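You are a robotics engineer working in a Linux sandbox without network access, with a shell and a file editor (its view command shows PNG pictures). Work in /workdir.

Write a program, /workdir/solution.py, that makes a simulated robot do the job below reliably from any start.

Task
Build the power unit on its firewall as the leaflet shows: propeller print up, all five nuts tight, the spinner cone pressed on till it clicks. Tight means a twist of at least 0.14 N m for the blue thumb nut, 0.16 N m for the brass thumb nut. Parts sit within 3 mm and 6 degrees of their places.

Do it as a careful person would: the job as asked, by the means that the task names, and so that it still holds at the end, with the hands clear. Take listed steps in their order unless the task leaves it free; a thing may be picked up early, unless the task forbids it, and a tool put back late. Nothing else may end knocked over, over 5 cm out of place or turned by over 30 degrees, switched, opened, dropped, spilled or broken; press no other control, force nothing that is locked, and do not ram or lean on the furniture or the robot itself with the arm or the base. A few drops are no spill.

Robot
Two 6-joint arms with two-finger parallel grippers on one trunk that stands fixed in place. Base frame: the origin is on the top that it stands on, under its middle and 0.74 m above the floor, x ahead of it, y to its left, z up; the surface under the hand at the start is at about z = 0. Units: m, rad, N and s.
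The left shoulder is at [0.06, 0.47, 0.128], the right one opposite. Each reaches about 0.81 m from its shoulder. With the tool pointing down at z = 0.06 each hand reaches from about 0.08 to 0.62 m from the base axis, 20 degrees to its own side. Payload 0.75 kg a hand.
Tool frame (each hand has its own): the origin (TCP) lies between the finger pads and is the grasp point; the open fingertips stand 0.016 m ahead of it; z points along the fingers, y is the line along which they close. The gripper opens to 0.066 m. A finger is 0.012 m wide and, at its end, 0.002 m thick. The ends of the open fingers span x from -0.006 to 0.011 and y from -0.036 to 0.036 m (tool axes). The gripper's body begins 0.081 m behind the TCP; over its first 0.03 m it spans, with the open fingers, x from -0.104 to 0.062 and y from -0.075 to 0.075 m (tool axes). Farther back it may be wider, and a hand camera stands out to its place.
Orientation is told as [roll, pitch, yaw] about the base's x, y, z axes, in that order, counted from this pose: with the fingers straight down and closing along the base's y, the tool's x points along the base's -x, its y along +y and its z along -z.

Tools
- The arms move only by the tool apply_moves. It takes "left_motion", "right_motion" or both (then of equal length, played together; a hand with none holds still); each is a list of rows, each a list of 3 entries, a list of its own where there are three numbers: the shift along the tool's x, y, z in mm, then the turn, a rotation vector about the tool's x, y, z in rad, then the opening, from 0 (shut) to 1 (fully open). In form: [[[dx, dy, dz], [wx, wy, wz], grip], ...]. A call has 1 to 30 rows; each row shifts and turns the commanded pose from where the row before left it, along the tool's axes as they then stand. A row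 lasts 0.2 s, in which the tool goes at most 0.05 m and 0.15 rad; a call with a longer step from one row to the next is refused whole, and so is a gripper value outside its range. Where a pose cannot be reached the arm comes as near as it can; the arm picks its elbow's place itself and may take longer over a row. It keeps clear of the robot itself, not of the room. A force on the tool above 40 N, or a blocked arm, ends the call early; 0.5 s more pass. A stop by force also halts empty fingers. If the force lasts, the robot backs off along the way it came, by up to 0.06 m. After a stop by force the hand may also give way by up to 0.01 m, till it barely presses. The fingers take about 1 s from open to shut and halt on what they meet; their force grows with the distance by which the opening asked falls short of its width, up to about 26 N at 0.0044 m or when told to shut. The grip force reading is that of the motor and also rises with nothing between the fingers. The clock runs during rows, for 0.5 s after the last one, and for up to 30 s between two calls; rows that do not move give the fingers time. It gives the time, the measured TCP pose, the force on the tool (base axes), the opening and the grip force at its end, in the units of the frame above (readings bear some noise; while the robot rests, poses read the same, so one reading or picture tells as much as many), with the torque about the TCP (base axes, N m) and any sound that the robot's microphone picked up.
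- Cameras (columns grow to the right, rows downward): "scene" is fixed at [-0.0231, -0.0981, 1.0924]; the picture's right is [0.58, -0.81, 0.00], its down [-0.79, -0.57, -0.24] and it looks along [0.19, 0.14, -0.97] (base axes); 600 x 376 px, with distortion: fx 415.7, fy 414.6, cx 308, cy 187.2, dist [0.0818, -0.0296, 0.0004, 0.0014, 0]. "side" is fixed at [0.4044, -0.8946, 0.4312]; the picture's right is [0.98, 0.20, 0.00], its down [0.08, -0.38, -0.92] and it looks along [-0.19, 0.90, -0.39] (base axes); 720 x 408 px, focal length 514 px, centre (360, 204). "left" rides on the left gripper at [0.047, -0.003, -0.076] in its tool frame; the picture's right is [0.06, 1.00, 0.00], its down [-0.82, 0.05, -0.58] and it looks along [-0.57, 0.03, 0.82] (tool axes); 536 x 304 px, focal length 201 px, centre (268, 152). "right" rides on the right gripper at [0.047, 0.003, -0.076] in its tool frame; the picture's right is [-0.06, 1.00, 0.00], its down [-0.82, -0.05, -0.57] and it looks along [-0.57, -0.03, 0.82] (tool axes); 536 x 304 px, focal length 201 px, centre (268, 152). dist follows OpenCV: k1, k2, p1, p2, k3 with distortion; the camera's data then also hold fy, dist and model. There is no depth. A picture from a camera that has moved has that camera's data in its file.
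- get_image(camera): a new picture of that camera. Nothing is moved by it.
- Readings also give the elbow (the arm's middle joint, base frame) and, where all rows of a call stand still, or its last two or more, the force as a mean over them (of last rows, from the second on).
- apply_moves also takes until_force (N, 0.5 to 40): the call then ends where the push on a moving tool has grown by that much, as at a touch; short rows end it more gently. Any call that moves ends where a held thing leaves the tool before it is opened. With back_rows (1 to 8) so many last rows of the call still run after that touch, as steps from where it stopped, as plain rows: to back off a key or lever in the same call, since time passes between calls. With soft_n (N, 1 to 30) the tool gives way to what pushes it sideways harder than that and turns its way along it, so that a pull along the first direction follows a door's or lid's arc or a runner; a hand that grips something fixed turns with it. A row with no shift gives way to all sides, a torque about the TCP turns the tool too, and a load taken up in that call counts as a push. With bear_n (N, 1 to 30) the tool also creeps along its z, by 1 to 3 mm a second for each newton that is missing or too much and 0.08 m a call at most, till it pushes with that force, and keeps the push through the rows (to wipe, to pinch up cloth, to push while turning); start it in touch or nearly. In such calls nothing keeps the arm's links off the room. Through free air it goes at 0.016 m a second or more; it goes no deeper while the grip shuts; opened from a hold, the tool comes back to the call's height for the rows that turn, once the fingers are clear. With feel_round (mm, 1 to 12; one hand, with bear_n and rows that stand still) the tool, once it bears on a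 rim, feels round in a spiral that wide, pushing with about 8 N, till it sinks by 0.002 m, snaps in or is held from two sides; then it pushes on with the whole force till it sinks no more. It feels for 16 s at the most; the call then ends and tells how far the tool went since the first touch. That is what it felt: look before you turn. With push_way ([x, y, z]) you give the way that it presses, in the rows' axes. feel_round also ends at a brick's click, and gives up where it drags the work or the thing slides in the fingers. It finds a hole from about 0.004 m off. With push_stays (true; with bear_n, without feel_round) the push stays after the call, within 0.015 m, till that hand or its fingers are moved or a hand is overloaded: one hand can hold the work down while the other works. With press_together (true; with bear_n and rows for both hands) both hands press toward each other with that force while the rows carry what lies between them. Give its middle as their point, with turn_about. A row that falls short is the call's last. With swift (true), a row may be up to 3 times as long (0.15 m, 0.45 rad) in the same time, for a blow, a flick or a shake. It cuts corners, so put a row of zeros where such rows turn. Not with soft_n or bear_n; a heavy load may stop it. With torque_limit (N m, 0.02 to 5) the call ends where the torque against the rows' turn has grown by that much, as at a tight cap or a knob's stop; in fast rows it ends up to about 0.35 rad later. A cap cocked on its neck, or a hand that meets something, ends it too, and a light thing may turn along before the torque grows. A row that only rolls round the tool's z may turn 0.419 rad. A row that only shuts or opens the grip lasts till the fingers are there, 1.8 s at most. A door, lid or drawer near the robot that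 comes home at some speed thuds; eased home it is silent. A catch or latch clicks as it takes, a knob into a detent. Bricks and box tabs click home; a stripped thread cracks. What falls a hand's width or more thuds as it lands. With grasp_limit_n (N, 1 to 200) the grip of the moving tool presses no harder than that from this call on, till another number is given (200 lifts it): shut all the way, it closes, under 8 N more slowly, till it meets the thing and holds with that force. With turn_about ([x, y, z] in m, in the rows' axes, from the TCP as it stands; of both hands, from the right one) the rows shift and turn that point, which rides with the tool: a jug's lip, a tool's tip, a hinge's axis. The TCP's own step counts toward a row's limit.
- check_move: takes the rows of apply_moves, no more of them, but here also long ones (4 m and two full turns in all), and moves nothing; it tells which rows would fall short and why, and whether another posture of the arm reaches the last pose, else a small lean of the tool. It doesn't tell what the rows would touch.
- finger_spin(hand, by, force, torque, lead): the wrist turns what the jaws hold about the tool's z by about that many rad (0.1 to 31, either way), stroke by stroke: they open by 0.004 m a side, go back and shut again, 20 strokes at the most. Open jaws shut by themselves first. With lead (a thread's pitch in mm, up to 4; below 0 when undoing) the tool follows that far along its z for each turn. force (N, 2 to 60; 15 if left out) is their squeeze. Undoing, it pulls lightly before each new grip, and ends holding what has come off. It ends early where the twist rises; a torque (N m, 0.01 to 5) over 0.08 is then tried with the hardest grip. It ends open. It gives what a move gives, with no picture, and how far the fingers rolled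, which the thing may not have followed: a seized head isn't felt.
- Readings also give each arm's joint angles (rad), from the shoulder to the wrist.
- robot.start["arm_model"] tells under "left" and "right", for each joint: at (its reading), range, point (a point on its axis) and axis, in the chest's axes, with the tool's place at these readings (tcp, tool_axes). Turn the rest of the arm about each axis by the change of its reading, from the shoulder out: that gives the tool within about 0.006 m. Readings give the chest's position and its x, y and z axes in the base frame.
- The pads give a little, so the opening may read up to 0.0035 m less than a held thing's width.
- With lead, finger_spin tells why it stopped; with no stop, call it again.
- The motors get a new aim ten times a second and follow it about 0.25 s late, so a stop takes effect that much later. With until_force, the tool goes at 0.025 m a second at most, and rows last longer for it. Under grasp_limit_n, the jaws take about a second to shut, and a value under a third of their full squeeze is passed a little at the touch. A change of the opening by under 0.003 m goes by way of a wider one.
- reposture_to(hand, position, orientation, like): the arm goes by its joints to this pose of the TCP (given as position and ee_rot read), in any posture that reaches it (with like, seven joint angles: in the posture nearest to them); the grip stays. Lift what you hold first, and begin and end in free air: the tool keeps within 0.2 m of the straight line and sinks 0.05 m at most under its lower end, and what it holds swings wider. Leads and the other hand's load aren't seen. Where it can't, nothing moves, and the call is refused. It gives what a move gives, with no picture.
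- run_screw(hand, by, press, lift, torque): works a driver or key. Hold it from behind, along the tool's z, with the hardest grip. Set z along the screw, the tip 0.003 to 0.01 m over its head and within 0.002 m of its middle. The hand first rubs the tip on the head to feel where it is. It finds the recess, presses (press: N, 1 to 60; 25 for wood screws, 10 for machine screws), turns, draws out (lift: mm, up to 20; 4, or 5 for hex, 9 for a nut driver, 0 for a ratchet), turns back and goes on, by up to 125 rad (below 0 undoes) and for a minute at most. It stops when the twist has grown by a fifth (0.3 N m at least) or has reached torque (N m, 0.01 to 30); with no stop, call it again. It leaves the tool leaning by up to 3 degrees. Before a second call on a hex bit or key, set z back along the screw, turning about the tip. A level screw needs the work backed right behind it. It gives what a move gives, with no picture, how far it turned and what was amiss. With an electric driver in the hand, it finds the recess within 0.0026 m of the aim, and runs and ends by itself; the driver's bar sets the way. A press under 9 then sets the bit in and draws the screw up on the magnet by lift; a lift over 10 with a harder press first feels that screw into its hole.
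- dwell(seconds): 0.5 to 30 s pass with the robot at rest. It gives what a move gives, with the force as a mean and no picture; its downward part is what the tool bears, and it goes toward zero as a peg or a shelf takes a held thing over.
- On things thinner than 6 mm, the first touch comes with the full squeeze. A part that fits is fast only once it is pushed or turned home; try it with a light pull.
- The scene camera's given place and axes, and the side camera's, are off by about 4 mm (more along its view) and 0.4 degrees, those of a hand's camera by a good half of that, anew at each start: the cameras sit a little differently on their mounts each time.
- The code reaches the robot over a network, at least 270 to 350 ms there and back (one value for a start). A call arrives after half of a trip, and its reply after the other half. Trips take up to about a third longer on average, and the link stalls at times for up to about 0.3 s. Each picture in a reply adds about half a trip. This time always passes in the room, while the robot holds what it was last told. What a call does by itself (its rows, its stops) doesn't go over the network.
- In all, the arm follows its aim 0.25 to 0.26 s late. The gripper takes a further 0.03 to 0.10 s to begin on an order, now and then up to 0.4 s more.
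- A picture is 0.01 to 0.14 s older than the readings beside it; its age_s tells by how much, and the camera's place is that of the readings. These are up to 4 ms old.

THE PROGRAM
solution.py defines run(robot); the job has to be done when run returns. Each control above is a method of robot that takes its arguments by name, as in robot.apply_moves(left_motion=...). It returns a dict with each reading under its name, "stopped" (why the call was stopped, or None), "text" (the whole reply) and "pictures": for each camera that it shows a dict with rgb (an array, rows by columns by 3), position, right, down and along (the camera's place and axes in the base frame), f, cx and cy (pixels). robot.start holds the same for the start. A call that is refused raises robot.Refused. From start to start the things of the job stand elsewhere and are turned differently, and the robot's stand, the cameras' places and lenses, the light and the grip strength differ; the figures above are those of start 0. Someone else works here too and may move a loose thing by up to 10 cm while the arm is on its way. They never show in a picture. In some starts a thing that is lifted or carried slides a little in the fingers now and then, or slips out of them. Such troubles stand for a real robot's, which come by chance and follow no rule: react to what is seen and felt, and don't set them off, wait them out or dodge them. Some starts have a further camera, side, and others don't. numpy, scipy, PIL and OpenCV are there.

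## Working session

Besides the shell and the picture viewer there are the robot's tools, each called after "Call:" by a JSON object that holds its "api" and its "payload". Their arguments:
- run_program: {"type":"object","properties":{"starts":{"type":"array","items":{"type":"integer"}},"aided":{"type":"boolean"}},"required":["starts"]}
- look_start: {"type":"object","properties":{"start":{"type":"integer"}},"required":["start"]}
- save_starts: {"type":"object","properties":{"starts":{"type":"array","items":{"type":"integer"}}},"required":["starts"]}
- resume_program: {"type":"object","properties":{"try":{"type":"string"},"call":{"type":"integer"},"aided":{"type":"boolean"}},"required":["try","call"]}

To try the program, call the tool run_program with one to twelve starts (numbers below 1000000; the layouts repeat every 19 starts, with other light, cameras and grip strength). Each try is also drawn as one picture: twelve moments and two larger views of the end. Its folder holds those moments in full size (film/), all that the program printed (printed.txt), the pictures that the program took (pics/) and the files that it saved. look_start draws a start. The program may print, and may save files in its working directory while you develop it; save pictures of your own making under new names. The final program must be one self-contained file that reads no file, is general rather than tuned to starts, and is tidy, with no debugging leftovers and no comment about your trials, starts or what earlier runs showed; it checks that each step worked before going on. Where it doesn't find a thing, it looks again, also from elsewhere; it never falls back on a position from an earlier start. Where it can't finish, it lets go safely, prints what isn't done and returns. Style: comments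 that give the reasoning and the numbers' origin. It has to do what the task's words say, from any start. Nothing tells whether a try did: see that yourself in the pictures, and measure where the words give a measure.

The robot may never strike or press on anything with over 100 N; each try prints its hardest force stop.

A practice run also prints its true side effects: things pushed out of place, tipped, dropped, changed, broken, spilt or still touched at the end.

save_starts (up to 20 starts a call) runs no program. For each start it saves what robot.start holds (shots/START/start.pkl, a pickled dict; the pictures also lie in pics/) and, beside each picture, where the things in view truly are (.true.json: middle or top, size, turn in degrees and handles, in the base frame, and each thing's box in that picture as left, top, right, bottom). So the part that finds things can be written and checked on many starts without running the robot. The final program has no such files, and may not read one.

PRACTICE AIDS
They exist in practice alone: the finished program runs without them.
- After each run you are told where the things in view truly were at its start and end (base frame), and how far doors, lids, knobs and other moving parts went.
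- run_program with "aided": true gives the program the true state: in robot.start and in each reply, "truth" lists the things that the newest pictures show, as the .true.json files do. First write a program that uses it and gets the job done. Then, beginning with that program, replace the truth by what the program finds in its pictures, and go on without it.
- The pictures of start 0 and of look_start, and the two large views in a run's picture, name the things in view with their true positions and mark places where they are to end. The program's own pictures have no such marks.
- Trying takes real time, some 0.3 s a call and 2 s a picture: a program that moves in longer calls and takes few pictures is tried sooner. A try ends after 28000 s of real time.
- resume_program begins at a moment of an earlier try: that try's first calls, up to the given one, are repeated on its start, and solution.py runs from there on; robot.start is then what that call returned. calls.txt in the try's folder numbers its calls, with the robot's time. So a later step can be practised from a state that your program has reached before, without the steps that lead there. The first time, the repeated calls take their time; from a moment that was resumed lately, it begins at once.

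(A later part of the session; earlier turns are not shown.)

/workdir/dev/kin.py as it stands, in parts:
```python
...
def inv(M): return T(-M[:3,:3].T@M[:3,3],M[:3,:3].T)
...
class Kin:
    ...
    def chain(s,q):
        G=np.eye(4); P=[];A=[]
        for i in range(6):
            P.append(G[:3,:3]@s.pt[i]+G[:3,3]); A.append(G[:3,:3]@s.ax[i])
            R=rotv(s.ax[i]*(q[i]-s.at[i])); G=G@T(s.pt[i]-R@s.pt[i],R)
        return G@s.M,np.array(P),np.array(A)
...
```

```bash
cd /workdir; mkdir -p src; cat > src/a_geom.py <<'EOF'
import cv2
import numpy as np
from scipy.optimize import least_squares

# ------------------------------------------------------------------------------------------------
# Geometry. Poses are 4 x 4 matrices. "World" is the stand's own frame: the origin lies on the
# table under the middle of the firewall, with the axes along the board's edges (about the base's).
# ------------------------------------------------------------------------------------------------
MM = 1e-3
DEG = np.pi / 180
EX, EY, EZ = np.eye(3)
DOWN = np.diag([-1.0, 1.0, -1.0])      # the tool's axes with the fingers straight down, yaw 0


def turn(v):
    return cv2.Rodrigues(np.asarray(v, float))[0]


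def turn_of(R):
    """The rotation vector of R; exact for tiny angles too, which OpenCV rounds to zero."""
    s = np.array([R[2, 1] - R[1, 2], R[0, 2] - R[2, 0], R[1, 0] - R[0, 1]]) / 2
    return s if s @ s < 1e-6 and np.trace(R) > 0 else cv2.Rodrigues(R)[0].ravel()


def pose(p=(0, 0, 0), R=np.eye(3)):
    M = np.eye(4)
    M[:3, :3], M[:3, 3] = R, p
    return M


def inverse(M):
    return pose(-M[:3, :3].T @ M[:3, 3], M[:3, :3].T)


def apply(M, points):
    return np.asarray(points) @ M[:3, :3].T + M[:3, 3]


def nudged(M, x):
    """M shifted by x[:3] and turned about its own origin by x[3:], both in world axes."""
    return pose(M[:3, 3] + x[:3], turn(x[3:]) @ M[:3, :3])


def difference(A, B):
    """The x for which nudged(B, x) is A."""
    return np.r_[A[:3, 3] - B[:3, 3], turn_of(A[:3, :3] @ B[:3, :3].T)]


def raised(M, dz):
    return pose(dz * EZ) @ M


def length(v):
    return np.linalg.norm(v, axis=-1)


def unit(v):
    return v / (length(v)[..., None] + 1e-12)


def wrap(a, period=2 * np.pi):
    return (a + period / 2) % period - period / 2


def bearing(v):
    return np.arctan2(v[1], v[0])


def heading(a):
    return np.array([np.cos(a), np.sin(a), 0.0])


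def swing(a, b):
    """The shortest rotation vector that takes the direction a to b."""
    c = np.cross(a, b)
    return unit(c) * np.arctan2(length(c), np.dot(a, b))


def hand_pose(p, yaw, lean=0.0):
    """A tool pose whose camera faces along yaw; lean > 0 points the fingers that way too."""
    return pose(p, turn(yaw * EZ) @ turn(-lean * EY) @ DOWN)


def ring(radius, z, n=24):
    a = np.arange(n) * 2 * np.pi / n
    return np.c_[radius * np.cos(a), radius * np.sin(a), np.full(n, z)]


EOF
cat > src/c_arm.py <<'EOF'
# ------------------------------------------------------------------------------------------------
# The arm: kinematics, a calibration that maps readings to true poses, and friction-aware moves.
# ------------------------------------------------------------------------------------------------
class Trouble(Exception):
    """A step did not work out."""


def read_pose(reply, side):
    roll, pitch, yaw = reply[side + "_ee_rot"]
    return pose(reply[side + "_position"], turn(yaw * EZ) @ turn(pitch * EY) @ turn(roll * EX) @ DOWN)


def camera_pose(picture):
    u, _, vt = np.linalg.svd(np.array([picture["right"], picture["down"], picture["along"]]).T)
    return pose(picture["position"], u @ vt)


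class Chain:
    """The six moving joints as robot.start["arm_model"] tells them, in the base frame."""
    MOVING = [0, 1, 3, 4, 5, 6]

    def __init__(self, start, side):
        model, chest = start["arm_model"][side], np.array(start["chest position"])
        self.at = np.array(model["at"])[self.MOVING]
        self.points = np.array(model["point"])[self.MOVING] + chest
        self.axes = unit(np.array(model["axis"])[self.MOVING])
        self.low, self.high = np.array(model["range"])[self.MOVING].T
        u, _, vt = np.linalg.svd(np.array(model["tool_axes"]).T)
        self.tool = pose(model["tcp"] + chest, u @ vt)

    def links(self, q):
        """The tool's pose, and a point on each joint's axis with its direction."""
        R, t = np.eye(3), np.zeros(3)
        points, axes = np.empty((6, 3)), np.empty((6, 3))
        for j in range(6):
            points[j], axes[j] = R @ self.points[j] + t, R @ self.axes[j]
            R = R @ turn(self.axes[j] * (q[j] - self.at[j]))
            t = points[j] - R @ self.points[j]
        return pose(t, R) @ self.tool, points, axes

    def forward(self, q):
        return self.links(q)[0]

    def solve(self, M, q):
        """Joint angles for the pose M, by Newton steps from q; None if there are none."""
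        for _ in range(25):
            F, points, axes = self.links(q)
            error = difference(M, F)
            if abs(error).max() < 2e-6:
                return q
            J = np.vstack([np.cross(axes, F[:3, 3] - points).T, axes.T])
            step = J.T @ np.linalg.solve(J @ J.T + 1e-7 * np.eye(6), error)
            q = q + step * min(1, 0.4 / abs(step).max())
        return None


class Calibration:
    """Where the hand and its camera truly are for given joint readings.

    The unknowns: six joint offsets, the arm's foot in the world (shift, turn), the camera on its
    mount (shift, turn) and the sag of shoulder and elbow per metre of lever. Every picture of the
    board adds to a least-squares fit of them, which then predicts the camera within about 0.3 mm.
    """
    SPREAD = np.r_[[0.01, 0.015, 0.015, 0.05, 0.05, 0.06], [0.08, 0.08, 0.004], [0.012, 0.012, 0.1],
                   [0.003, 0.003, 0.005], [0.005] * 3, [0.01] * 2]
    UNEXPLAINED = np.diag(np.r_[[0.2 * MM] * 3, [0.025 * DEG] * 3] ** 2)

    def __init__(self, chain, mount, stand):
        self.chain, self.mount, self.sightings = chain, mount, []
        self.prior = np.r_[np.zeros(6), -stand[:2], np.zeros(12)]
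        self.x, self.cov = self.prior.copy(), np.diag(self.SPREAD ** 2)

    def foot(self):
        """Takes this arm's base frame to the world."""
        p = self.chain.points[1]
        return pose(p + self.x[6:9], turn(self.x[9:12])) @ pose(-p)

    def eye(self):
        """The camera in the tool frame."""
        return self.mount @ pose(self.x[12:15], turn(self.x[15:18]))

    def _levers(self, q):
        _, points, axes = self.chain.links(q)
        return np.cross(points[5] - points[1:3], -EZ) @ axes[1]

    def offsets(self, q):
        return self.x[:6] + np.r_[0, self.x[18:] * self._levers(q), 0, 0, 0]

    def tool(self, q):
        return self.foot() @ self.chain.forward(q + self.offsets(q))

    def joints(self, M, q):
        """The readings at which the tool truly has the pose M, or None."""
        true = self.chain.solve(inverse(self.foot()) @ M, q + self.x[:6])
        return None if true is None else true - self.offsets(true - self.x[:6])

    def camera(self, q):
        """The camera's pose and its derivative by the unknowns."""
        foot = self.foot()
        M, points, axes = self.chain.links(q + self.offsets(q))
        C = foot @ M @ self.eye()
        points, axes = apply(foot, points), axes @ foot[:3, :3].T
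        J = np.zeros((6, 20))
        J[:3, :6], J[3:, :6] = np.cross(axes, C[:3, 3] - points).T, axes.T
        J[:3, 6:9], J[3:, 9:12] = np.eye(3), np.eye(3)
        J[:3, 9:12] = np.cross(np.eye(3), C[:3, 3] - points[1]).T
        J[:3, 12:15], J[3:, 15:18] = C[:3, :3], C[:3, :3]
        J[:, 18:] = J[:, 1:3] * self._levers(q)
        return C, J

    def predict(self, q):
        C, J = self.camera(q)
        return C, J @ self.cov @ J.T + self.UNEXPLAINED

    def add(self, q, C, information, slope):
        """Takes in one picture: the curvature and slope of its misfit at the camera pose C."""
        soften = np.linalg.inv(np.eye(6) + information @ self.UNEXPLAINED)
        self.sightings.append((q, C, soften @ information, soften @ slope))
        for _ in range(3 if len(self.sightings) < 8 else 1):
            H, g = np.diag(self.SPREAD ** -2), (self.x - self.prior) / self.SPREAD ** 2
            for q, C, information, slope in self.sightings[:20] + self.sightings[20:][-20:]:
                predicted, J = self.camera(q)
                error = difference(predicted, C)
                weight = 1 / (1 + error @ information @ error / 60) if len(self.sightings) > 4 else 1
                H += weight * J.T @ information @ J
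                g += weight * J.T @ (information @ error + slope)
            self.x, self.cov = self.x - np.linalg.solve(H, g), np.linalg.inv(H)


EOF
cat > dev/mk.py <<'EOF'
import sys,glob
parts=sorted(glob.glob('/workdir/src/*.py'))
txt=''.join(open(p).read() for p in parts)
open('/workdir/dev/core.py','w').write(txt)
if len(sys.argv)>1: txt+=''.join(open(a).read() for a in sys.argv[1:])
open('/workdir/solution.py','w').write(txt.rstrip()+'\n')
EOF
```

```text
(no output)
```

```bash
cd /workdir; cat >> src/c_arm.py <<'EOF'
class Arm:
    """One arm with its gripper and camera. All poses taken and given are true world poses."""
    # Each joint is a spring (N m / rad) behind dry friction: it stands still until its command
    # leads it by DRAG (rad), and then trails by as much. Both are from the arm's own readings.
    SPRING = np.array([200.0, 85, 160, 100, 55, 15])
    DRAG = np.array([3.0, 17, 8.5, 6, 4, 3]) * 1e-3
    TORQUE_NOISE = np.array([3.0, 5, 4, 4, 3, 4]) * 1e-3     # of a lead reckoned from the torque

    def __init__(self, robot, side, stand):
        self.robot, self.side = robot, side
        self.chain = Chain(robot.start, side)
        self.q = np.array(robot.start[side + "_joint angles"])[Chain.MOVING]
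        self.aim = self.q.copy()
        self.drag, self.doubt = self.DRAG.copy(), np.zeros((6, 2, 2))
        self.doubt[:, 0, 0], self.doubt[:, 1, 1] = self.DRAG ** 2, (self.DRAG / 4) ** 2
        mount = inverse(read_pose(robot.start, side)) @ camera_pose(robot.start["pictures"][side])
        self.cal = Calibration(self.chain, mount, stand)
        self.grip = 1.0
        self.note(robot.start)

    def note(self, reply):
        """Takes in a reply's readings. The pose reads finer than the joint angles do."""
        q = np.array(reply[self.side + "_joint angles"])[Chain.MOVING]
        fine = self.chain.solve(read_pose(reply, self.side), q)
        self.q = q if fine is None or abs(fine - q).max() > 0.03 else fine
        self.opening, self.reply = reply[self.side + "_opening"], reply

    @property
    def tool(self):
        return self.cal.tool(self.q)

    @property
    def shoulder(self):
        return apply(self.cal.foot(), self.chain.points[1])

    def lead_by_torque(self):
        """How far each joint's command is ahead of it, by the motors' torque. The force reading
        stems from the first three joints (as a force at the wrist), the torque from the others."""
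        _, points, axes = self.chain.links(self.q)
        force, torque = self.reply[self.side + "_force"], self.reply[self.side + "_torque"]
        return -np.r_[(axes[:3] * np.cross(points[4] - points[:3], force)).sum(1), axes[3:] @ torque] / self.SPRING

    def _learn(self, moved):
        """The robot never tells its command, so a Kalman filter per joint keeps track of it and of
        the drag: from the torque, and from the lag of a joint that has just moved freely."""
        by_torque = self.lead_by_torque()
        for j in range(6):
            P = self.doubt[j]
            clues = [(np.array([1.0, 0]), by_torque[j], self.TORQUE_NOISE[j])]
            if moved[j]:
                clues.append((np.array([1.0, -moved[j]]), 0.0, 0.0015 + self.DRAG[j] / 10))
            for h, value, noise in clues:
                gain = P @ h / (h @ P @ h + noise ** 2)
                change = gain * (value - h @ [self.aim[j] - self.q[j], self.drag[j]])
                self.aim[j] += change[0]
                self.drag[j] = np.clip(self.drag[j] + change[1], self.DRAG[j] / 3, 2 * self.DRAG[j])
                P -= np.outer(gain, h @ P)

    def lose_aim(self):
        """After a stop or one of the robot's own routines the command has to be found anew."""
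        self.aim = self.q + self.lead_by_torque()
        self.doubt[:, 0, 0], self.doubt[:, 0, 1], self.doubt[:, 1, 0] = (1.5 * self.TORQUE_NOISE) ** 2, 0, 0

    def joints(self, M, q=None):
        """Joint readings for the true pose M with the elbow up, or None if it is out of reach."""
        if q is None:
            out = bearing(M[:3, 3] - 0.2 * M[:3, 2] - self.shoulder)
            sign = self.chain.axes[0, 2]
            q = np.array([sign * out, 0.2, 1.5, 0, 1.4, wrap(yaw_of(M) - out) * -sign])
        q = self.cal.joints(M, q)
        if q is None:
            return None
        # The elbow is straight at 0.2 rad; the robot refuses to go under about 0.25.
        fits = (q > self.chain.low + 0.04).all() and (q < self.chain.high - 0.04).all() and q[2] > 0.3
        return q if fits else None

    def send(self, aims, grips=None, **options):
        """Plays joint commands as rows, splitting those that are too long for one row."""
        rows, A = [], self.chain.forward(self.aim)
        travel = abs(np.diff([self.aim] + list(aims), axis=0)).sum(0)
        for aim, grip in zip(aims, grips or [self.grip] * len(aims)):
            B = self.chain.forward(aim)
            shift, spin = B[:3, 3] - A[:3, 3], turn_of(A[:3, :3].T @ B[:3, :3])
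            n = int(max(length(shift) / 0.049, length(spin) / 0.148)) + 1
            for i in range(n):
                axes = A[:3, :3] @ turn(spin * i / n)
                rows.append([(shift @ axes / n / MM).tolist(), (spin / n).tolist(), float(grip)])
            A, self.grip = B, grip
        for i in range(0, len(rows), 30):
            reply = self.robot.apply_moves(**{self.side + "_motion": rows[i:i + 30]}, **options)
            self.note(reply)
            if reply["stopped"] or "out of reach" in reply["text"]:
                self.lose_aim()
                return False
        self.aim = np.array(aims[-1])
        self.doubt[:, 0, 0] += 0.0004 ** 2 + (0.002 * min(travel[:3].max(), 1)) ** 2
        self.doubt[:, 1, 1] += (self.DRAG * 0.1 * min(travel[:3].max(), 1)) ** 2
        return True

    def follow(self, path, free=True, **options):
        """Runs along joint angles, one for each row, leading every moving joint by its drag."""
        start, at, lead, aims = self.q, self.q.copy(), self.aim - self.q, []
        way = np.zeros(6)
        for q in path:
            moving = abs(q - at) > 0.0007
            way = np.where(moving, np.sign(q - at), way)
            lead = np.where(moving, way * self.drag, np.clip(lead, -self.drag, self.drag))
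            at = np.where(moving, q, at)
            aims.append(q + np.where(way == 0, lead / 2, lead))
        done = self.send(aims + aims[-1:], **options)
        if done:
            tail = np.array([start] + list(path))[-6:]
            sure = free * ((tail[-1] - tail[0]) * way > 0.003) * ((self.q - start) * way > 0.002)
            self._learn(way * sure)
        return done

    def path_to(self, poses, speed=1.0):
        """Joint angles along straight legs through the poses, easing into the last one."""
        knots = [self.tool] + list(poses)
        legs = [difference(B, A) for A, B in zip(knots, knots[1:])]
        ends = np.cumsum([0] + [max(length(d[:3]) / 0.04, length(d[3:]) / 0.135, 1e-6) for d in legs])
        left, stations, step = ends[-1], [], 0.05
        while left > 1e-9:
            stations.insert(0, left)
            left -= min(step, speed, max(left / 2, 0.25))
            step *= 2.2
        path, q = [], self.q
        for s in stations:
            i = min(np.searchsorted(ends, s), len(legs)) - 1
            q = self.joints(nudged(knots[i], legs[i] * (s - ends[i]) / (ends[i + 1] - ends[i])), q)
            if q is None:
                raise Trouble(f"the {self.side} arm can't follow a path")
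            path.append(q)
        return path

    def line(self, *poses, speed=1.0, free=True, **options):
        return self.follow(self.path_to(poses, speed), free, **options)

    def arc(self, A, B):
        """Poses from A to B that swing round the shoulder and keep the wrist's roll in range."""
        def polar(M):
            d = M[:3, 3] - self.shoulder
            out, yaw = bearing(d), yaw_of(M)
            return np.r_[length(d[:2]), out, M[2, 3], wrap(yaw - out), turn(-out * EZ) @ swing(-EZ, M[:3, 2])]
        a, b = polar(A), polar(B)
        poses = []
        for t in np.linspace(0, 1, 3 + int(3 * abs(b - a).max()))[1:]:
            radius, out, z, yaw, *tilt = a + t * (b - a)
            p = np.r_[(self.shoulder + radius * heading(out))[:2], z]
            poses.append(pose(p, turn(turn(out * EZ) @ tilt) @ turn((out + yaw) * EZ) @ DOWN))
        return poses

    def set_grip(self, width, **options):
        """Opens the fingers to a width (0 shuts them) and waits for them; the arm stays."""
        self.aim_before = self.aim
        return self.send([self.aim], [min(width / OPEN, 1.0)], **options)


def yaw_of(M):
    """A tool pose's yaw, once its fingers are swung back to straight down."""
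    return bearing(turn(swing(M[:3, 2], -EZ)) @ -M[:3, 0])


EOF
cat > src/b_dims.py <<'EOF'
# ------------------------------------------------------------------------------------------------
# The kit's dimensions (m), measured in calibrated hand-camera pictures.
# ------------------------------------------------------------------------------------------------
OPEN = 0.066
BOARD_MIDDLE, BOARD_HALF, BOARD_TOP = np.array([-0.0198, 0.00055]), np.array([0.165, 0.44]), 0.012
GRID = 0.05                                  # the board's ruling, centred on the board
BASE_HALF, BASE_TOP = np.array([0.07, 0.08]), 0.028
PLY_HALF, PLY_TOP = 0.052, 0.034
STUDS = 0.038 * np.array([[1, 1], [1, -1], [-1, -1], [-1, 1]])
STUD_TOP = 0.075


EOF
cat > src/d_view.py <<'EOF'
# ------------------------------------------------------------------------------------------------
# Pictures. Each one is matched to the board's ruling and the firewall's edges to get its true pose.
# ------------------------------------------------------------------------------------------------
def sample(image, uv):
    """The image at fractional pixel positions, 0 outside it."""
    flat = uv.reshape(-1, 2).astype(np.float32)
    grid = np.vstack([flat, np.zeros((1024 - len(flat) % 1024, 2), np.float32)]).reshape(-1, 1024, 2)
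    values = cv2.remap(image, grid, None, cv2.INTER_LINEAR)
    return values.reshape((-1,) + image.shape[2:])[:len(flat)].reshape(uv.shape[:-1] + image.shape[2:])


def blur(image, sigma):
    return cv2.GaussianBlur(image, (0, 0), sigma)


def peaks(profiles, offsets):
    """The place, to a fraction of a step, and the height of each row's maximum (0 at a row's end)."""
    i, k = profiles[:, 1:-1].argmax(1) + 1, np.arange(len(profiles))
    a, b, c = profiles[k, i - 1], profiles[k, i], profiles[k, i + 1]
    between = np.clip(0.5 * (a - c) / np.minimum(a - 2 * b + c, -1e-9), -0.5, 0.5)
    return offsets[i] + between * (offsets[1] - offsets[0]), b * ((b >= a) & (b >= c))


def _ruling():
    """Points on the board's lines with the lines' directions, but for those under the stand."""
    rows = [(x, y, 0, 1) for x in np.arange(-3, 4) * GRID for y in np.arange(-0.43, 0.431, 0.01)]
    rows += [(x, y, 1, 0) for y in np.arange(-8, 9) * GRID for x in np.arange(-0.155, 0.156, 0.01)]
    rows = np.array(rows) + np.r_[BOARD_MIDDLE, 0, 0]
    rows = rows[(abs(rows[:, :2]) > BASE_HALF + 0.01).any(1)]
    return np.c_[rows[:, :2], np.full(len(rows), BOARD_TOP)], np.c_[rows[:, 2:], np.zeros(len(rows))]


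def _ply_edges():
    """Points on the firewall's outline, anticlockwise, but for those under its two clamps."""
    points, ways = [], []
    for k in range(4):
        out, way = heading(k * np.pi / 2), heading((k + 1) * np.pi / 2)
        for s in np.arange(-0.048, 0.049, 0.004):
            if k % 2 == 0 or abs(s) > 0.014:
                points.append(out * PLY_HALF + way * s + PLY_TOP * EZ)
                ways.append(way)
    return np.array(points), np.array(ways)


RULING, PLY_EDGES = _ruling(), _ply_edges()


class View:
    """A hand camera's picture with the camera's true pose C."""

    def __init__(self, picture, C):
        self.rgb, self.C = picture["rgb"].astype(np.float32), C
        self.f, self.centre = picture["f"], np.array([picture["cx"], picture["cy"]]) - 0.5
        self.size = np.array(self.rgb.shape[1::-1])
        self.hidden = np.zeros(self.rgb.shape[:2], np.uint8)

    def project(self, points, C=None):
        C = self.C if C is None else C
        local = (points - C[:3, 3]) @ C[:3, :3]
        return local[..., :2] / np.maximum(local[..., 2:], 1e-3) * self.f + self.centre

    def ray(self, uv):
        local = (np.asarray(uv, float) - self.centre) / self.f
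        return np.concatenate([local, np.ones(local.shape[:-1] + (1,))], -1) @ self.C[:3, :3].T

    def on_plane(self, uv, z):
        ray = self.ray(uv)
        return self.C[:3, 3] + ray * ((z - self.C[2, 3]) / np.minimum(ray[..., 2:], -1e-3))

    def shows(self, uv, margin=2):
        inside = ((uv > margin) & (uv < self.size - 1 - margin)).all(-1)
        at = np.clip(uv + 0.5, 0, self.size - 1).astype(int)
        return inside & (self.hidden[at[..., 1], at[..., 0]] == 0)

    def across(self, image, points, ways, reach, along):
        """Profiles of the image across projected lines: those points that show, their pixels,
        the pixel normals (to the right of the way, seen from above), the offsets, the profiles."""
        uv = self.project(points)
        keep = self.shows(uv) & (length(points - self.C[:3, 3]) < 0.55)
        points, uv = points[keep], uv[keep]
        tangent = unit(self.project(points + ways[keep] * MM) - uv)
        normal = np.c_[-tangent[:, 1], tangent[:, 0]]
        offsets = np.arange(-reach - 1, reach + 1.01, 0.5)
        grid = (uv[:, None, None] + offsets[:, None, None] * normal[:, None, None]
                + np.arange(-along, along + 1)[:, None] * tangent[:, None, None])
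        return points, uv, normal, offsets, sample(image, grid).mean(2)


class BoardMatch:
    """Finds a view's camera pose from the ruling and the firewall, starting from a prediction."""

    def __init__(self, view):
        self.view = view
        # The ruling is thin, a few percent lighter than the grey board: a top-hat of the log image.
        grey = blur(np.log(view.rgb.mean(2) + 8), 0.8)
        lines = grey - cv2.morphologyEx(grey, cv2.MORPH_OPEN, np.ones((9, 9), np.uint8))
        smooth = np.log(blur(view.rgb, 1) + 8)
        tint = smooth - smooth.mean(2, keepdims=True)
        plain = (smooth.mean(2) > np.log(70)) & (abs(tint).max(2) < 0.15) & (view.hidden == 0)
        self.plain = cv2.erode(plain.astype(np.uint8), np.ones((7, 7), np.uint8))
        self.lines = np.clip(lines - cv2.blur(lines, (15, 15)), -0.06, 0.06) * self.plain
        self.wood = blur(view.rgb[..., :2].mean(2) - view.rgb[..., 2], 0.6)

    def _matches(self, reach):
        points, uv, normal, offsets, profiles = self.view.across(self.lines, *RULING, reach, 4)
        where, height = peaks(profiles, offsets)
        keep = height > 0.008
        found = [points[keep], normal[keep], (uv + where[:, None] * normal)[keep], np.minimum(height[keep] / 0.03, 1)]
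        points, uv, normal, offsets, profiles = self.view.across(self.wood, *PLY_EDGES, reach + 0.5, 2)
        where, height = peaks(profiles[:, :-2] - profiles[:, 2:], offsets[1:-1])
        keep = (height > 12) & self.view.shows(uv + (reach + 2) * normal) & self.view.shows(uv - (reach + 2) * normal)
        edges = [points[keep], normal[keep], (uv + where[:, None] * normal)[keep], np.ones(keep.sum())]
        return [np.concatenate(pair) for pair in zip(found, edges)]

    def _refine(self, C, predicted, firmness, reaches):
        view = self.view
        for reach in reaches:
            view.C = C
            points, normal, uv, weight = self._matches(reach)
            for _ in range(3):
                error = ((view.project(points, C) - uv) * normal).sum(1)
                J = np.array([((view.project(points, nudged(C, d)) - uv) * normal).sum(1) - error
                              for d in 1e-5 * np.eye(6)]).T / 1e-5
                # 0.6 px of noise a point, and next to no say for points that are far off.
                W = weight / (1 + (error / max(reach / 2, 0.7)) ** 2) ** 2 / 0.6 ** 2
                information, slope = J.T @ (J * W[:, None]), J.T @ (W * error)
                step = -np.linalg.solve(information + firmness, slope + firmness @ difference(C, predicted))
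                C = nudged(C, step)
        off = difference(C, predicted)
        support = (weight * np.exp(-2 * error ** 2)).sum()
        return support - min(off @ firmness @ off, 100) / 2, support, weight.sum(), C, information, slope + information @ step

    def _guesses(self, predicted, cov):
        """The likeliest of many poses drawn about the prediction, by a blurred copy of the lines."""
        view = self.view
        soft = blur(np.maximum(self.lines, 0), 1.5)
        soft = (soft - cv2.blur(soft, (17, 17))) * self.plain
        edge = length(np.dstack([cv2.Sobel(blur(self.wood, 1.5), -1, *d) for d in ((1, 0), (0, 1))]))
        edge = np.minimum(edge / 100, 1) * 0.02
        draws = np.random.default_rng(0).multivariate_normal(np.zeros(6), cov, 2500, method="eigh")
        poses = np.array([nudged(predicted, x) for x in draws])
        scores = np.zeros(len(poses))
        for image, points in ((soft, RULING[0][::2]), (edge, PLY_EDGES[0][::2])):
            points = points[(abs(view.project(points, predicted) - view.centre) < view.centre + 20).all(1)]
            local = (points - poses[:, None, :3, 3]) @ poses[:, :3, :3]
            scores += sample(image, local[..., :2] / np.maximum(local[..., 2:], 1e-3) * view.f + view.centre).sum(1)
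        return list(poses[np.argsort(-scores)[:6]])

    def fit(self, predicted, cov, guesses=None):
        """Sets the view's pose; gives what Calibration.add needs, or None if the match is poor."""
        firmness = np.linalg.inv(cov)
        sure = np.sqrt(np.trace(cov[:3, :3])) / 0.15 + np.sqrt(np.trace(cov[3:, 3:])) < 3 / self.view.f
        if sure:
            fits = [self._refine(predicted, predicted, firmness, (3, 2, 1.5))]
        else:
            guesses = guesses or [predicted] + self._guesses(predicted, cov)
            fits = [self._refine(C, predicted, firmness, (6, 4, 3, 2, 1.5)) for C in guesses]
        _, support, total, C, information, slope = max(fits, key=lambda fit: fit[0])
        self.quality = sure, support, total
        good = support > (15 if sure else 70) and support > 0.65 * total
        self.view.C = C if good else predicted
        return (C, information, slope) if good else None

    def firewall_guesses(self, predicted):
        """Camera poses that put the firewall on a square of wood in a dark frame, if one shows."""
        view, step = self.view, 0.004
        view.C = predicted
        axis = np.arange(-0.3, 0.3, step)
        plane = np.stack(np.meshgrid(axis, axis, [PLY_TOP], indexing="ij"), -1)[:, :, 0]
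        wood = sample(np.clip(self.wood / (view.rgb.mean(2) + 20) * 5 - 0.5, 0, 1), view.project(plane))
        inner, outer = int(2 * PLY_HALF / step) | 1, int(0.14 / step) | 1
        fill = cv2.blur(wood, (inner, inner))
        score = fill - (cv2.blur(wood, (outer, outer)) * outer ** 2 - fill * inner ** 2) / (outer ** 2 - inner ** 2)
        if score.max() < 0.45:
            return None
        middle = plane[np.unravel_index(score.argmax(), score.shape)]
        return nudged(predicted, np.r_[-middle[:2], 0, 0, 0, 0])


EOF
cat > dev/t_survey.py <<'EOF'
import pickle,time
LOG=[]
class Spy:
    def __init__(s,r): s.r=r; s.start=r.start; s.Refused=r.Refused
    def __getattr__(s,n):
        def f(**k):
            o=getattr(s.r,n)(**k); LOG.append((n,k,o)); return o
        return f
def look(arm):
    pic=arm.robot.get_image(camera=arm.side)['pictures'][arm.side]
    q=arm.chain.solve(camera_pose(pic)@inverse(arm.cal.mount),arm.q)
    C,cov=arm.cal.predict(q); view=View(pic,C); m=BoardMatch(view); t=time.process_time()
    if not arm.cal.sightings:
        C1=m.firewall_guesses(C)
        J=np.zeros((6,3)); J[3:]=np.eye(3); J[:3]=np.cross(np.eye(3),C1[:3,3]-PLY_TOP*EZ).T
        cov1=J@J.T*0.045**2+np.diag([.003]*3+[.002]*3)**2
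        r=m.fit(C,cov,[C1]+m._guesses(C1,cov1))
    else: r=m.fit(C,cov)
    if r: arm.cal.add(q,*r)
    d=difference(view.C,C)
    print(arm.side,'look',m.quality[0],'%.0f/%.0f'%m.quality[1:],r is not None,(d[:3]/MM).round(1),(d[3:]/DEG).round(2),'sd',(np.sqrt(np.diag(cov))[:3]/MM).round(1),'%.2f'%(time.process_time()-t))
    LOG.append(('view',arm.side,dict(pic=pic,C=view.C,q=q,tool=view.C@inverse(arm.cal.eye()),opening=arm.opening)))
    return view
def run(robot):
    robot=Spy(robot); np.set_printoptions(suppress=True,linewidth=200)
    try: go(robot)
    finally: pickle.dump((robot.start,LOG),open('log.pkl','wb'))
def go(robot):
    arms={s:Arm(robot,s,np.array([0.35,0.01])) for s in ('left','right')}
    def base_pose(arm,x,y,z,yaw,lean=0):
        sg=1 if arm.side=='left' else -1
        return hand_pose(apply(arm.cal.foot(),[x,sg*y,z]),sg*yaw*DEG,lean*DEG)
    def to(arm,M):
        if not arm.line(*arm.arc(arm.tool,M)): print('STOP',arm.reply['stopped'],arm.reply['text'][-300:])
        d=difference(arm.tool,M); print('   err',(d[:3]/MM).round(1),(d[3:]/DEG).round(1),'drag',(arm.drag*1000).round(1))
    for arm in arms.values(): to(arm,base_pose(arm,0.27,0.33,0.25,-40))
    for arm in arms.values():
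        for p in [(0.30,0.12,0.22,-45),(0.30,0.10,0.18,-90),(0.30,0.23,0.19,-90,-12),(0.30,0.36,0.19,-90),(0.33,0.50,0.19,-90),(0.46,0.36,0.19,0,0),(0.47,0.2,0.22,20,-10),(0.36,0.22,0.19,0,15),(0.25,0.22,0.19,0),(0.16,0.18,0.19,0,-12),(0.12,0.2,0.19,150),(0.27,0.33,0.25,-40)]:
            to(arm,base_pose(arm,*p)); look(arm)
        LOG.append(('cal',arm.side,arm.cal.x.copy()))
    # fine steps
    for arm in arms.values():
        sg=1 if arm.side=='left' else -1
        for p in [(0.038,sg*0.038),(-0.038,sg*0.038)]:
            M=hand_pose([*p,0.13],-sg*55*DEG)
            if arm.joints(M) is None: continue
            to(arm,M); look(arm)
            for z in (0.11,0.105):
                M[2,3]=z
                for k in range(3):
                    arm.line(M); d=difference(arm.tool,M); print('   fine',z,(d[:3]/MM).round(2),(d[3:]/DEG).round(1),((arm.q-arm.joints(M))*1000).round(1))
            look(arm)
            arm.line(raised(M,0.04))
        to(arm,base_pose(arm,0.27,0.33,0.25,-40))
EOF
python3 dev/mk.py dev/t_survey.py
```

```text
(no output)
```

Call:
{"api": "run_program", "payload": {"starts": [0,5]}}

```text
start 0: the program ran to its end; ended at 175 s after 94 calls; force stops 0; side effects: none; picture: runs/004_start0/film.png
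truly, at the start (base frame, m): motor spacer middle [0.246, 0.132, 0.025], turned 102.0 degrees; motor spacer middle [0.29, 0.3, 0.025], turned 58.0 degrees; motor spacer middle [0.3, 0.368, 0.025], turned -179.0 degrees; motor spacer middle [0.17, 0.372, 0.025], turned 148.0 degrees; electric motor middle [0.345, 0.21, 0.051], turned -168.0 degrees; spinner backplate middle [0.217, -0.16, 0.024], turned -90.0 degrees; wooden propeller middle [0.397, -0.27, 0.028], turned -84.0 degrees; propeller washer middle [0.217, -0.245, 0.024], turned -90.0 degrees; blue thumb nut middle [0.13, 0.196, 0.01], turned 91.0 degrees; blue thumb nut middle [0.201, 0.338, 0.018], turned -13.0 degrees; blue thumb nut middle [0.436, 0.349, 0.018], turned 168.0 degrees; blue thumb nut middle [0.427, 0.242, 0.018], turned -144.0 degrees; brass thumb nut middle [0.191, -0.38, 0.018], turned 14.0 degrees; spinner cone middle [0.017, -0.271, 0.019], turned 56.0 degrees; firewall stand middle [0.327, -0.01, 0.044], turned -90.0 degrees; power unit project board middle [0.307, -0.01, 0.014], turned -90.0 degrees
truly, at the end (base frame, m): motor spacer middle [0.246, 0.132, 0.025], turned 102.0 degrees; motor spacer middle [0.29, 0.3, 0.025], turned 58.0 degrees; motor spacer middle [0.3, 0.368, 0.025], turned -179.0 degrees; motor spacer middle [0.17, 0.372, 0.025], turned 148.0 degrees; electric motor middle [0.345, 0.21, 0.051], turned -168.0 degrees; spinner backplate middle [0.217, -0.16, 0.024], turned -90.0 degrees; wooden propeller middle [0.397, -0.27, 0.028], turned -84.0 degrees; propeller washer middle [0.217, -0.245, 0.024], turned -90.0 degrees; blue thumb nut middle [0.13, 0.196, 0.01], turned 91.0 degrees; blue thumb nut middle [0.201, 0.338, 0.018], turned -13.0 degrees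; blue thumb nut middle [0.436, 0.349, 0.018], turned 168.0 degrees; blue thumb nut middle [0.427, 0.242, 0.018], turned -144.0 degrees; brass thumb nut middle [0.191, -0.38, 0.018], turned 14.0 degrees; spinner cone middle [0.017, -0.271, 0.019], turned 56.0 degrees; firewall stand middle [0.327, -0.01, 0.044], turned -90.0 degrees; power unit project board middle [0.307, -0.01, 0.014], turned -90.0 degrees
 5.6 -10.9  -6.4  10.3   6.2]
left look True 215/234 True [-0.4  0.2  0.1] [ 0.01 -0.02  0.01] sd [0.3 0.2 0.3] 0.01
   err [ 1.1 -0.1 -7.2] [ 0.9  0.4 -0.1] drag [ 1.2 14.8  8.9  2.4  5.   2.8]
left look True 287/310 True [0.1 0.3 0.1] [ 0.   -0.01  0.  ] sd [0.2 0.2 0.2] 0.01
   fine 0.11 [ 0.09 -0.08 -3.61] [0.3 0.1 0.1] [ 0.3  7.4 -0.3 -1.  -0.9  2.3]
   fine 0.11 [-0.5   0.62 -2.19] [ 0.3  0.1 -0.2] [ 0.8  2.6  3.1 -1.3 -0.1 -3.1]
   fine 0.11 [-0.51 -0.37 -0.67] [0.1 0.  0.1] [ 1.5  1.6 -0.4 -0.5 -0.   3.5]
   fine 0.105 [ 0.68  0.37 -0.97] [ 0.1 -0.1  0.2] [-0.6  1.6  0.5 -2.4 -0.8  2.9]
   fine 0.105 [ 0.28  0.6  -1.11] [ 0.2  0.1 -0.4] [-1.3  2.   0.4  0.5  1.2 -8.2]
   fine 0.105 [ 0.49  0.68 -0.87] [ 0.3 -0.1  0.2] [-0.2  1.8 -0.  -3.2  1.7  3.5]
left look True 275/295 True [0.  0.3 0.1] [-0.01  0.    0.01] sd [0.2 0.2 0.2] 0.01
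   err [-2.1  2.4  1.9] [-1.  -0.3 -0.1] drag [ 1.  13.5  7.9  2.1  4.8  1.9]
   err [ 1.7 -0.6 -4.3] [-0.6  0.3 -0.5] drag [ 1.1 10.4  4.4  2.4  3.7  4. ]
right look True 261/284 True [-0.6 -0.2  0.3] [ 0.   -0.01  0.  ] sd [0.3 0.2 0.3] 0.01
   fine 0.11 [0.37 1.12 0.23] [-0.1  0.  -0.1] [  0.7   6.  -11.1  -0.2   6.6   2.2]
   fine 0.11 [-0.33  0.92 -0.86] [-0.2  0.1  0.2] [ 1.7  6.6 -8.5 -0.3  6.4 -1.9]
   fine 0.11 [-0.04  0.82 -2.67] [-0.1 -0.1  0. ] [ 1.8  5.1  0.2 -2.2 -3.9  1.4]
   fine 0.105 [-0.66  0.02 -1.77] [-0.   0.4  0.4] [-1.2  3.5 -0.2  5.8  1.6 -8.7]
   fine 0.105 [-0.36 -0.28 -1.76] [-0.1  0.3 -0. ] [-1.2  3.   0.6  3.7  1.1 -1.4]
   fine 0.105 [ 1.04  0.13 -1.78] [-0.  -0.1  0.2] [-0.8  3.3  0.2 -1.9 -4.1 -3.3]
right look True 249/276 True [-0.3 -0.5  0.3] [-0.02 -0.01 -0.01] sd [0.3 0.2 0.2] 0.01
   err [ 1.4 -0.9 -6.3] [-0.9  0.3  0.1] drag [ 1.3 16.5  8.6  2.6  4.7  4.4]
right look True 298/320 True [-0.1 -0.4  0.3] [-0.    0.02 -0.01] sd [0.2 0.2 0.2] 0.01
   fine 0.11 [0.   1.23 1.91] [ 0.  -0.1  0.1] [ 1.7  1.4 -8.8 -1.2  5.9 -0.4]
   fine 0.11 [0.   1.23 1.41] [ 0.1 -0.2  0.2] [ 2.2  1.1 -6.6 -2.3  3.  -0.7]
   fine 0.11 [-0.5   0.43 -1.18] [ 0.  -0.2 -0. ] [ 2.3  0.3  3.5 -2.3 -5.3  3.4]
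   fine 0.105 [-1.43 -0.37 -3.66] [-0.1  0.2 -0.1] [ 1.4  1.7  9.7  2.1 -8.2  3.3]
   fine 0.105 [-0.72 -0.17  0.25] [-0.3  0.2  0.3] [ 1.   1.9 -3.9  0.3  7.5 -3.5]
   fine 0.105 [-0.22 -0.47  0.44] [-0.3  0.2  0.1] [-0.2  1.6 -4.2  0.3  8.  -1.7]
right look True 285/302 True [ 0.2 -0.3  0. ] [-0.01  0.   -0.02] sd [0.2 0.2 0.2] 0.01
   err [-2.6 -2.4  0.9] [0.8 0.1 0.1] drag [ 1.  13.8  8.6  2.8  4.4  3.4]

start 5: the program crashed; ended at 131 s after 61 calls; force stops 0; side effects: none; picture: runs/004_start5/film.png
truly, at the start (base frame, m): motor spacer middle [0.433, 0.403, 0.007], turned 180.0 degrees; motor spacer middle [0.257, -0.104, 0.025], turned -163.0 degrees; motor spacer middle [0.178, -0.119, 0.006], turned 90.0 degrees; motor spacer middle [0.201, 0.054, 0.025], turned -71.0 degrees; electric motor middle [0.382, 0.151, 0.051], turned 133.0 degrees; spinner backplate middle [0.267, -0.21, 0.024], turned -90.0 degrees; wooden propeller middle [0.447, -0.32, 0.028], turned -84.0 degrees; propeller washer middle [0.267, -0.295, 0.024], turned -90.0 degrees; blue thumb nut middle [0.195, 0.146, 0.018], turned -119.0 degrees; blue thumb nut middle [0.26, -0.069, 0.018], turned -141.0 degrees; blue thumb nut middle [0.511, 0.274, 0.018], turned -19.0 degrees; blue thumb nut middle [0.303, 0.051, 0.018], turned -108.0 degrees; brass thumb nut middle [0.322, -0.39, 0.018], turned -31.0 degrees; spinner cone middle [0.045, -0.302, 0.019], turned -35.0 degrees; firewall stand middle [0.377, -0.06, 0.044], turned -90.0 degrees; power unit project board middle [0.357, -0.06, 0.014], turned -90.0 degrees
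truly, at the end (base frame, m): motor spacer middle [0.433, 0.403, 0.007], turned 180.0 degrees; motor spacer middle [0.257, -0.104, 0.025], turned -163.0 degrees; motor spacer middle [0.178, -0.119, 0.006], turned 90.0 degrees; motor spacer middle [0.201, 0.054, 0.025], turned -71.0 degrees; electric motor middle [0.382, 0.151, 0.051], turned 133.0 degrees; spinner backplate middle [0.267, -0.21, 0.024], turned -90.0 degrees; wooden propeller middle [0.447, -0.32, 0.028], turned -84.0 degrees; propeller washer middle [0.267, -0.295, 0.024], turned -90.0 degrees; blue thumb nut middle [0.195, 0.146, 0.018], turned -119.0 degrees; blue thumb nut middle [0.26, -0.069, 0.018], turned -141.0 degrees; blue thumb nut middle [0.511, 0.274, 0.018], turned -19.0 degrees; blue thumb nut middle [0.303, 0.051, 0.018], turned -108.0 degrees; brass thumb nut middle [0.322, -0.39, 0.018], turned -31.0 degrees; spinner cone middle [0.045, -0.302, 0.019], turned -35.0 degrees; firewall stand middle [0.377, -0.06, 0.044], turned -90.0 degrees; power unit project board middle [0.357, -0.06, 0.014], turned -90.0 degrees
  0.05 -0.01] sd [0.9 1.  0.4] 0.01
   err [ 1.9  0.5 -0.3] [ 0.   0.3 -0.2] drag [2.5 7.7 4.7 2.  2.9 2.4]
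right look True 152/174 True [-0.8 -0.4 -0.4] [ 0.03 -0.02 -0.01] sd [0.8 0.6 0.4] 0.02
   err [ 0.9  1.7 -4.2] [-0.5  0.5 -0.2] drag [ 2.4 12.3  5.7  2.   3.2  2.5]
right look True 182/216 True [-0.1  0.2 -0.1] [-0.03 -0.04  0.  ] sd [0.6 0.4 0.3] 0.01
   err [ 0.8  0.  -1. ] [-0.1 -0.5 -0.1] drag [ 2.3 12.6  5.3  3.5  4.1  2.2]
right look True 230/284 True [0.3 0.5 0. ] [-0.01 -0.01 -0.01] sd [0.4 0.4 0.3] 0.01
   err [-0.6 -0.8 -1.6] [-0.5 -0.4  0.2] drag [ 2.2 12.3  6.   4.4  4.1  2. ]
right look True 133/197 True [ 0.2 -0.1 -0. ] [-0.02  0.03 -0.  ] sd [0.4 0.3 0.3] 0.01
   err [ 0.6  0.5 -1.4] [ 0.1 -0.6  0.2] drag [ 2.1 12.4  5.4  2.8  3.1  2.4]
right look True 43/47 True [0. 0. 0.] [-0.02 -0.01 -0.  ] sd [0.4 0.5 0.3] 0.01
   err [-1.6 -1.1 -1. ] [0.2 0.3 0.2] drag [ 1.7 11.8  6.3  2.8  3.   2.7]
right look True 157/212 True [ 0.1  0.2 -0.1] [-0.02  0.    0.  ] sd [0.3 0.3 0.3] 0.01
   err [ 2.6 -1.4  0.8] [-0.1 -0.4 -0. ] drag [1.6 5.7 2.8 2.1 3.6 3. ]
left look True 240/321 True [-0.7  0.3  0.7] [-0.07  0.01  0.2 ] sd [0.3 0.3 0.3] 0.01
   fine 0.11 [ -0.28   0.26 -20.28] [1.8 0.8 0.2] [ 1.2 39.5 -7.3 -2.6  2.6  4.3]
   fine 0.11 [ -1.09  -0.34 -12.56] [ 1.   0.8 -0.3] [ 0.6 26.5 -8.4  3.9  5.  -3.7]
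   fine 0.11 [-0.22 -0.1  -6.85] [ 0.6  0.4 -0. ] [ 0.2 13.5 -2.8  0.6  1.  -0.1]
   fine 0.105 [ 0.44 -0.7  -2.72] [ 0.1 -0.   0.1] [ 0.4  8.3 -6.8 -1.2  0.5  2.5]
   fine 0.105 [ 0.04 -0.11 -2.9 ] [0.4 0.2 0.1] [  0.3  10.6 -10.6  -0.7   6.9   1.8]
   fine 0.105 [-0.49 -0.53 -2.73] [ 0.   0.2 -0.2] [ 0.2  2.5  4.5  3.  -5.1 -3.7]
left look True 279/304 True [-0.2  0.6  0.7] [-0.02  0.01  0.08] sd [0.3 0.3 0.3] 0.01
Traceback (most recent call last):
  File "solution.py", line 597, in run
    try: go(robot)
         ~~^^^^^^^
  File "solution.py", line 624, in go
    arm.line(raised(M,0.04))
    ~~~~~~~~^^^^^^^^^^^^^^^^
  File "solution.py", line 366, in line
    return self.follow(self.path_to(poses, speed), free, **options)
                       ~~~~~~~~~~~~^^^^^^^^^^^^^^
  File "solution.py", line 361, in path_to
    raise Trouble(f"the {self.side} arm can't follow a path")
<run_path>.Trouble: the left arm can't follow a path
```

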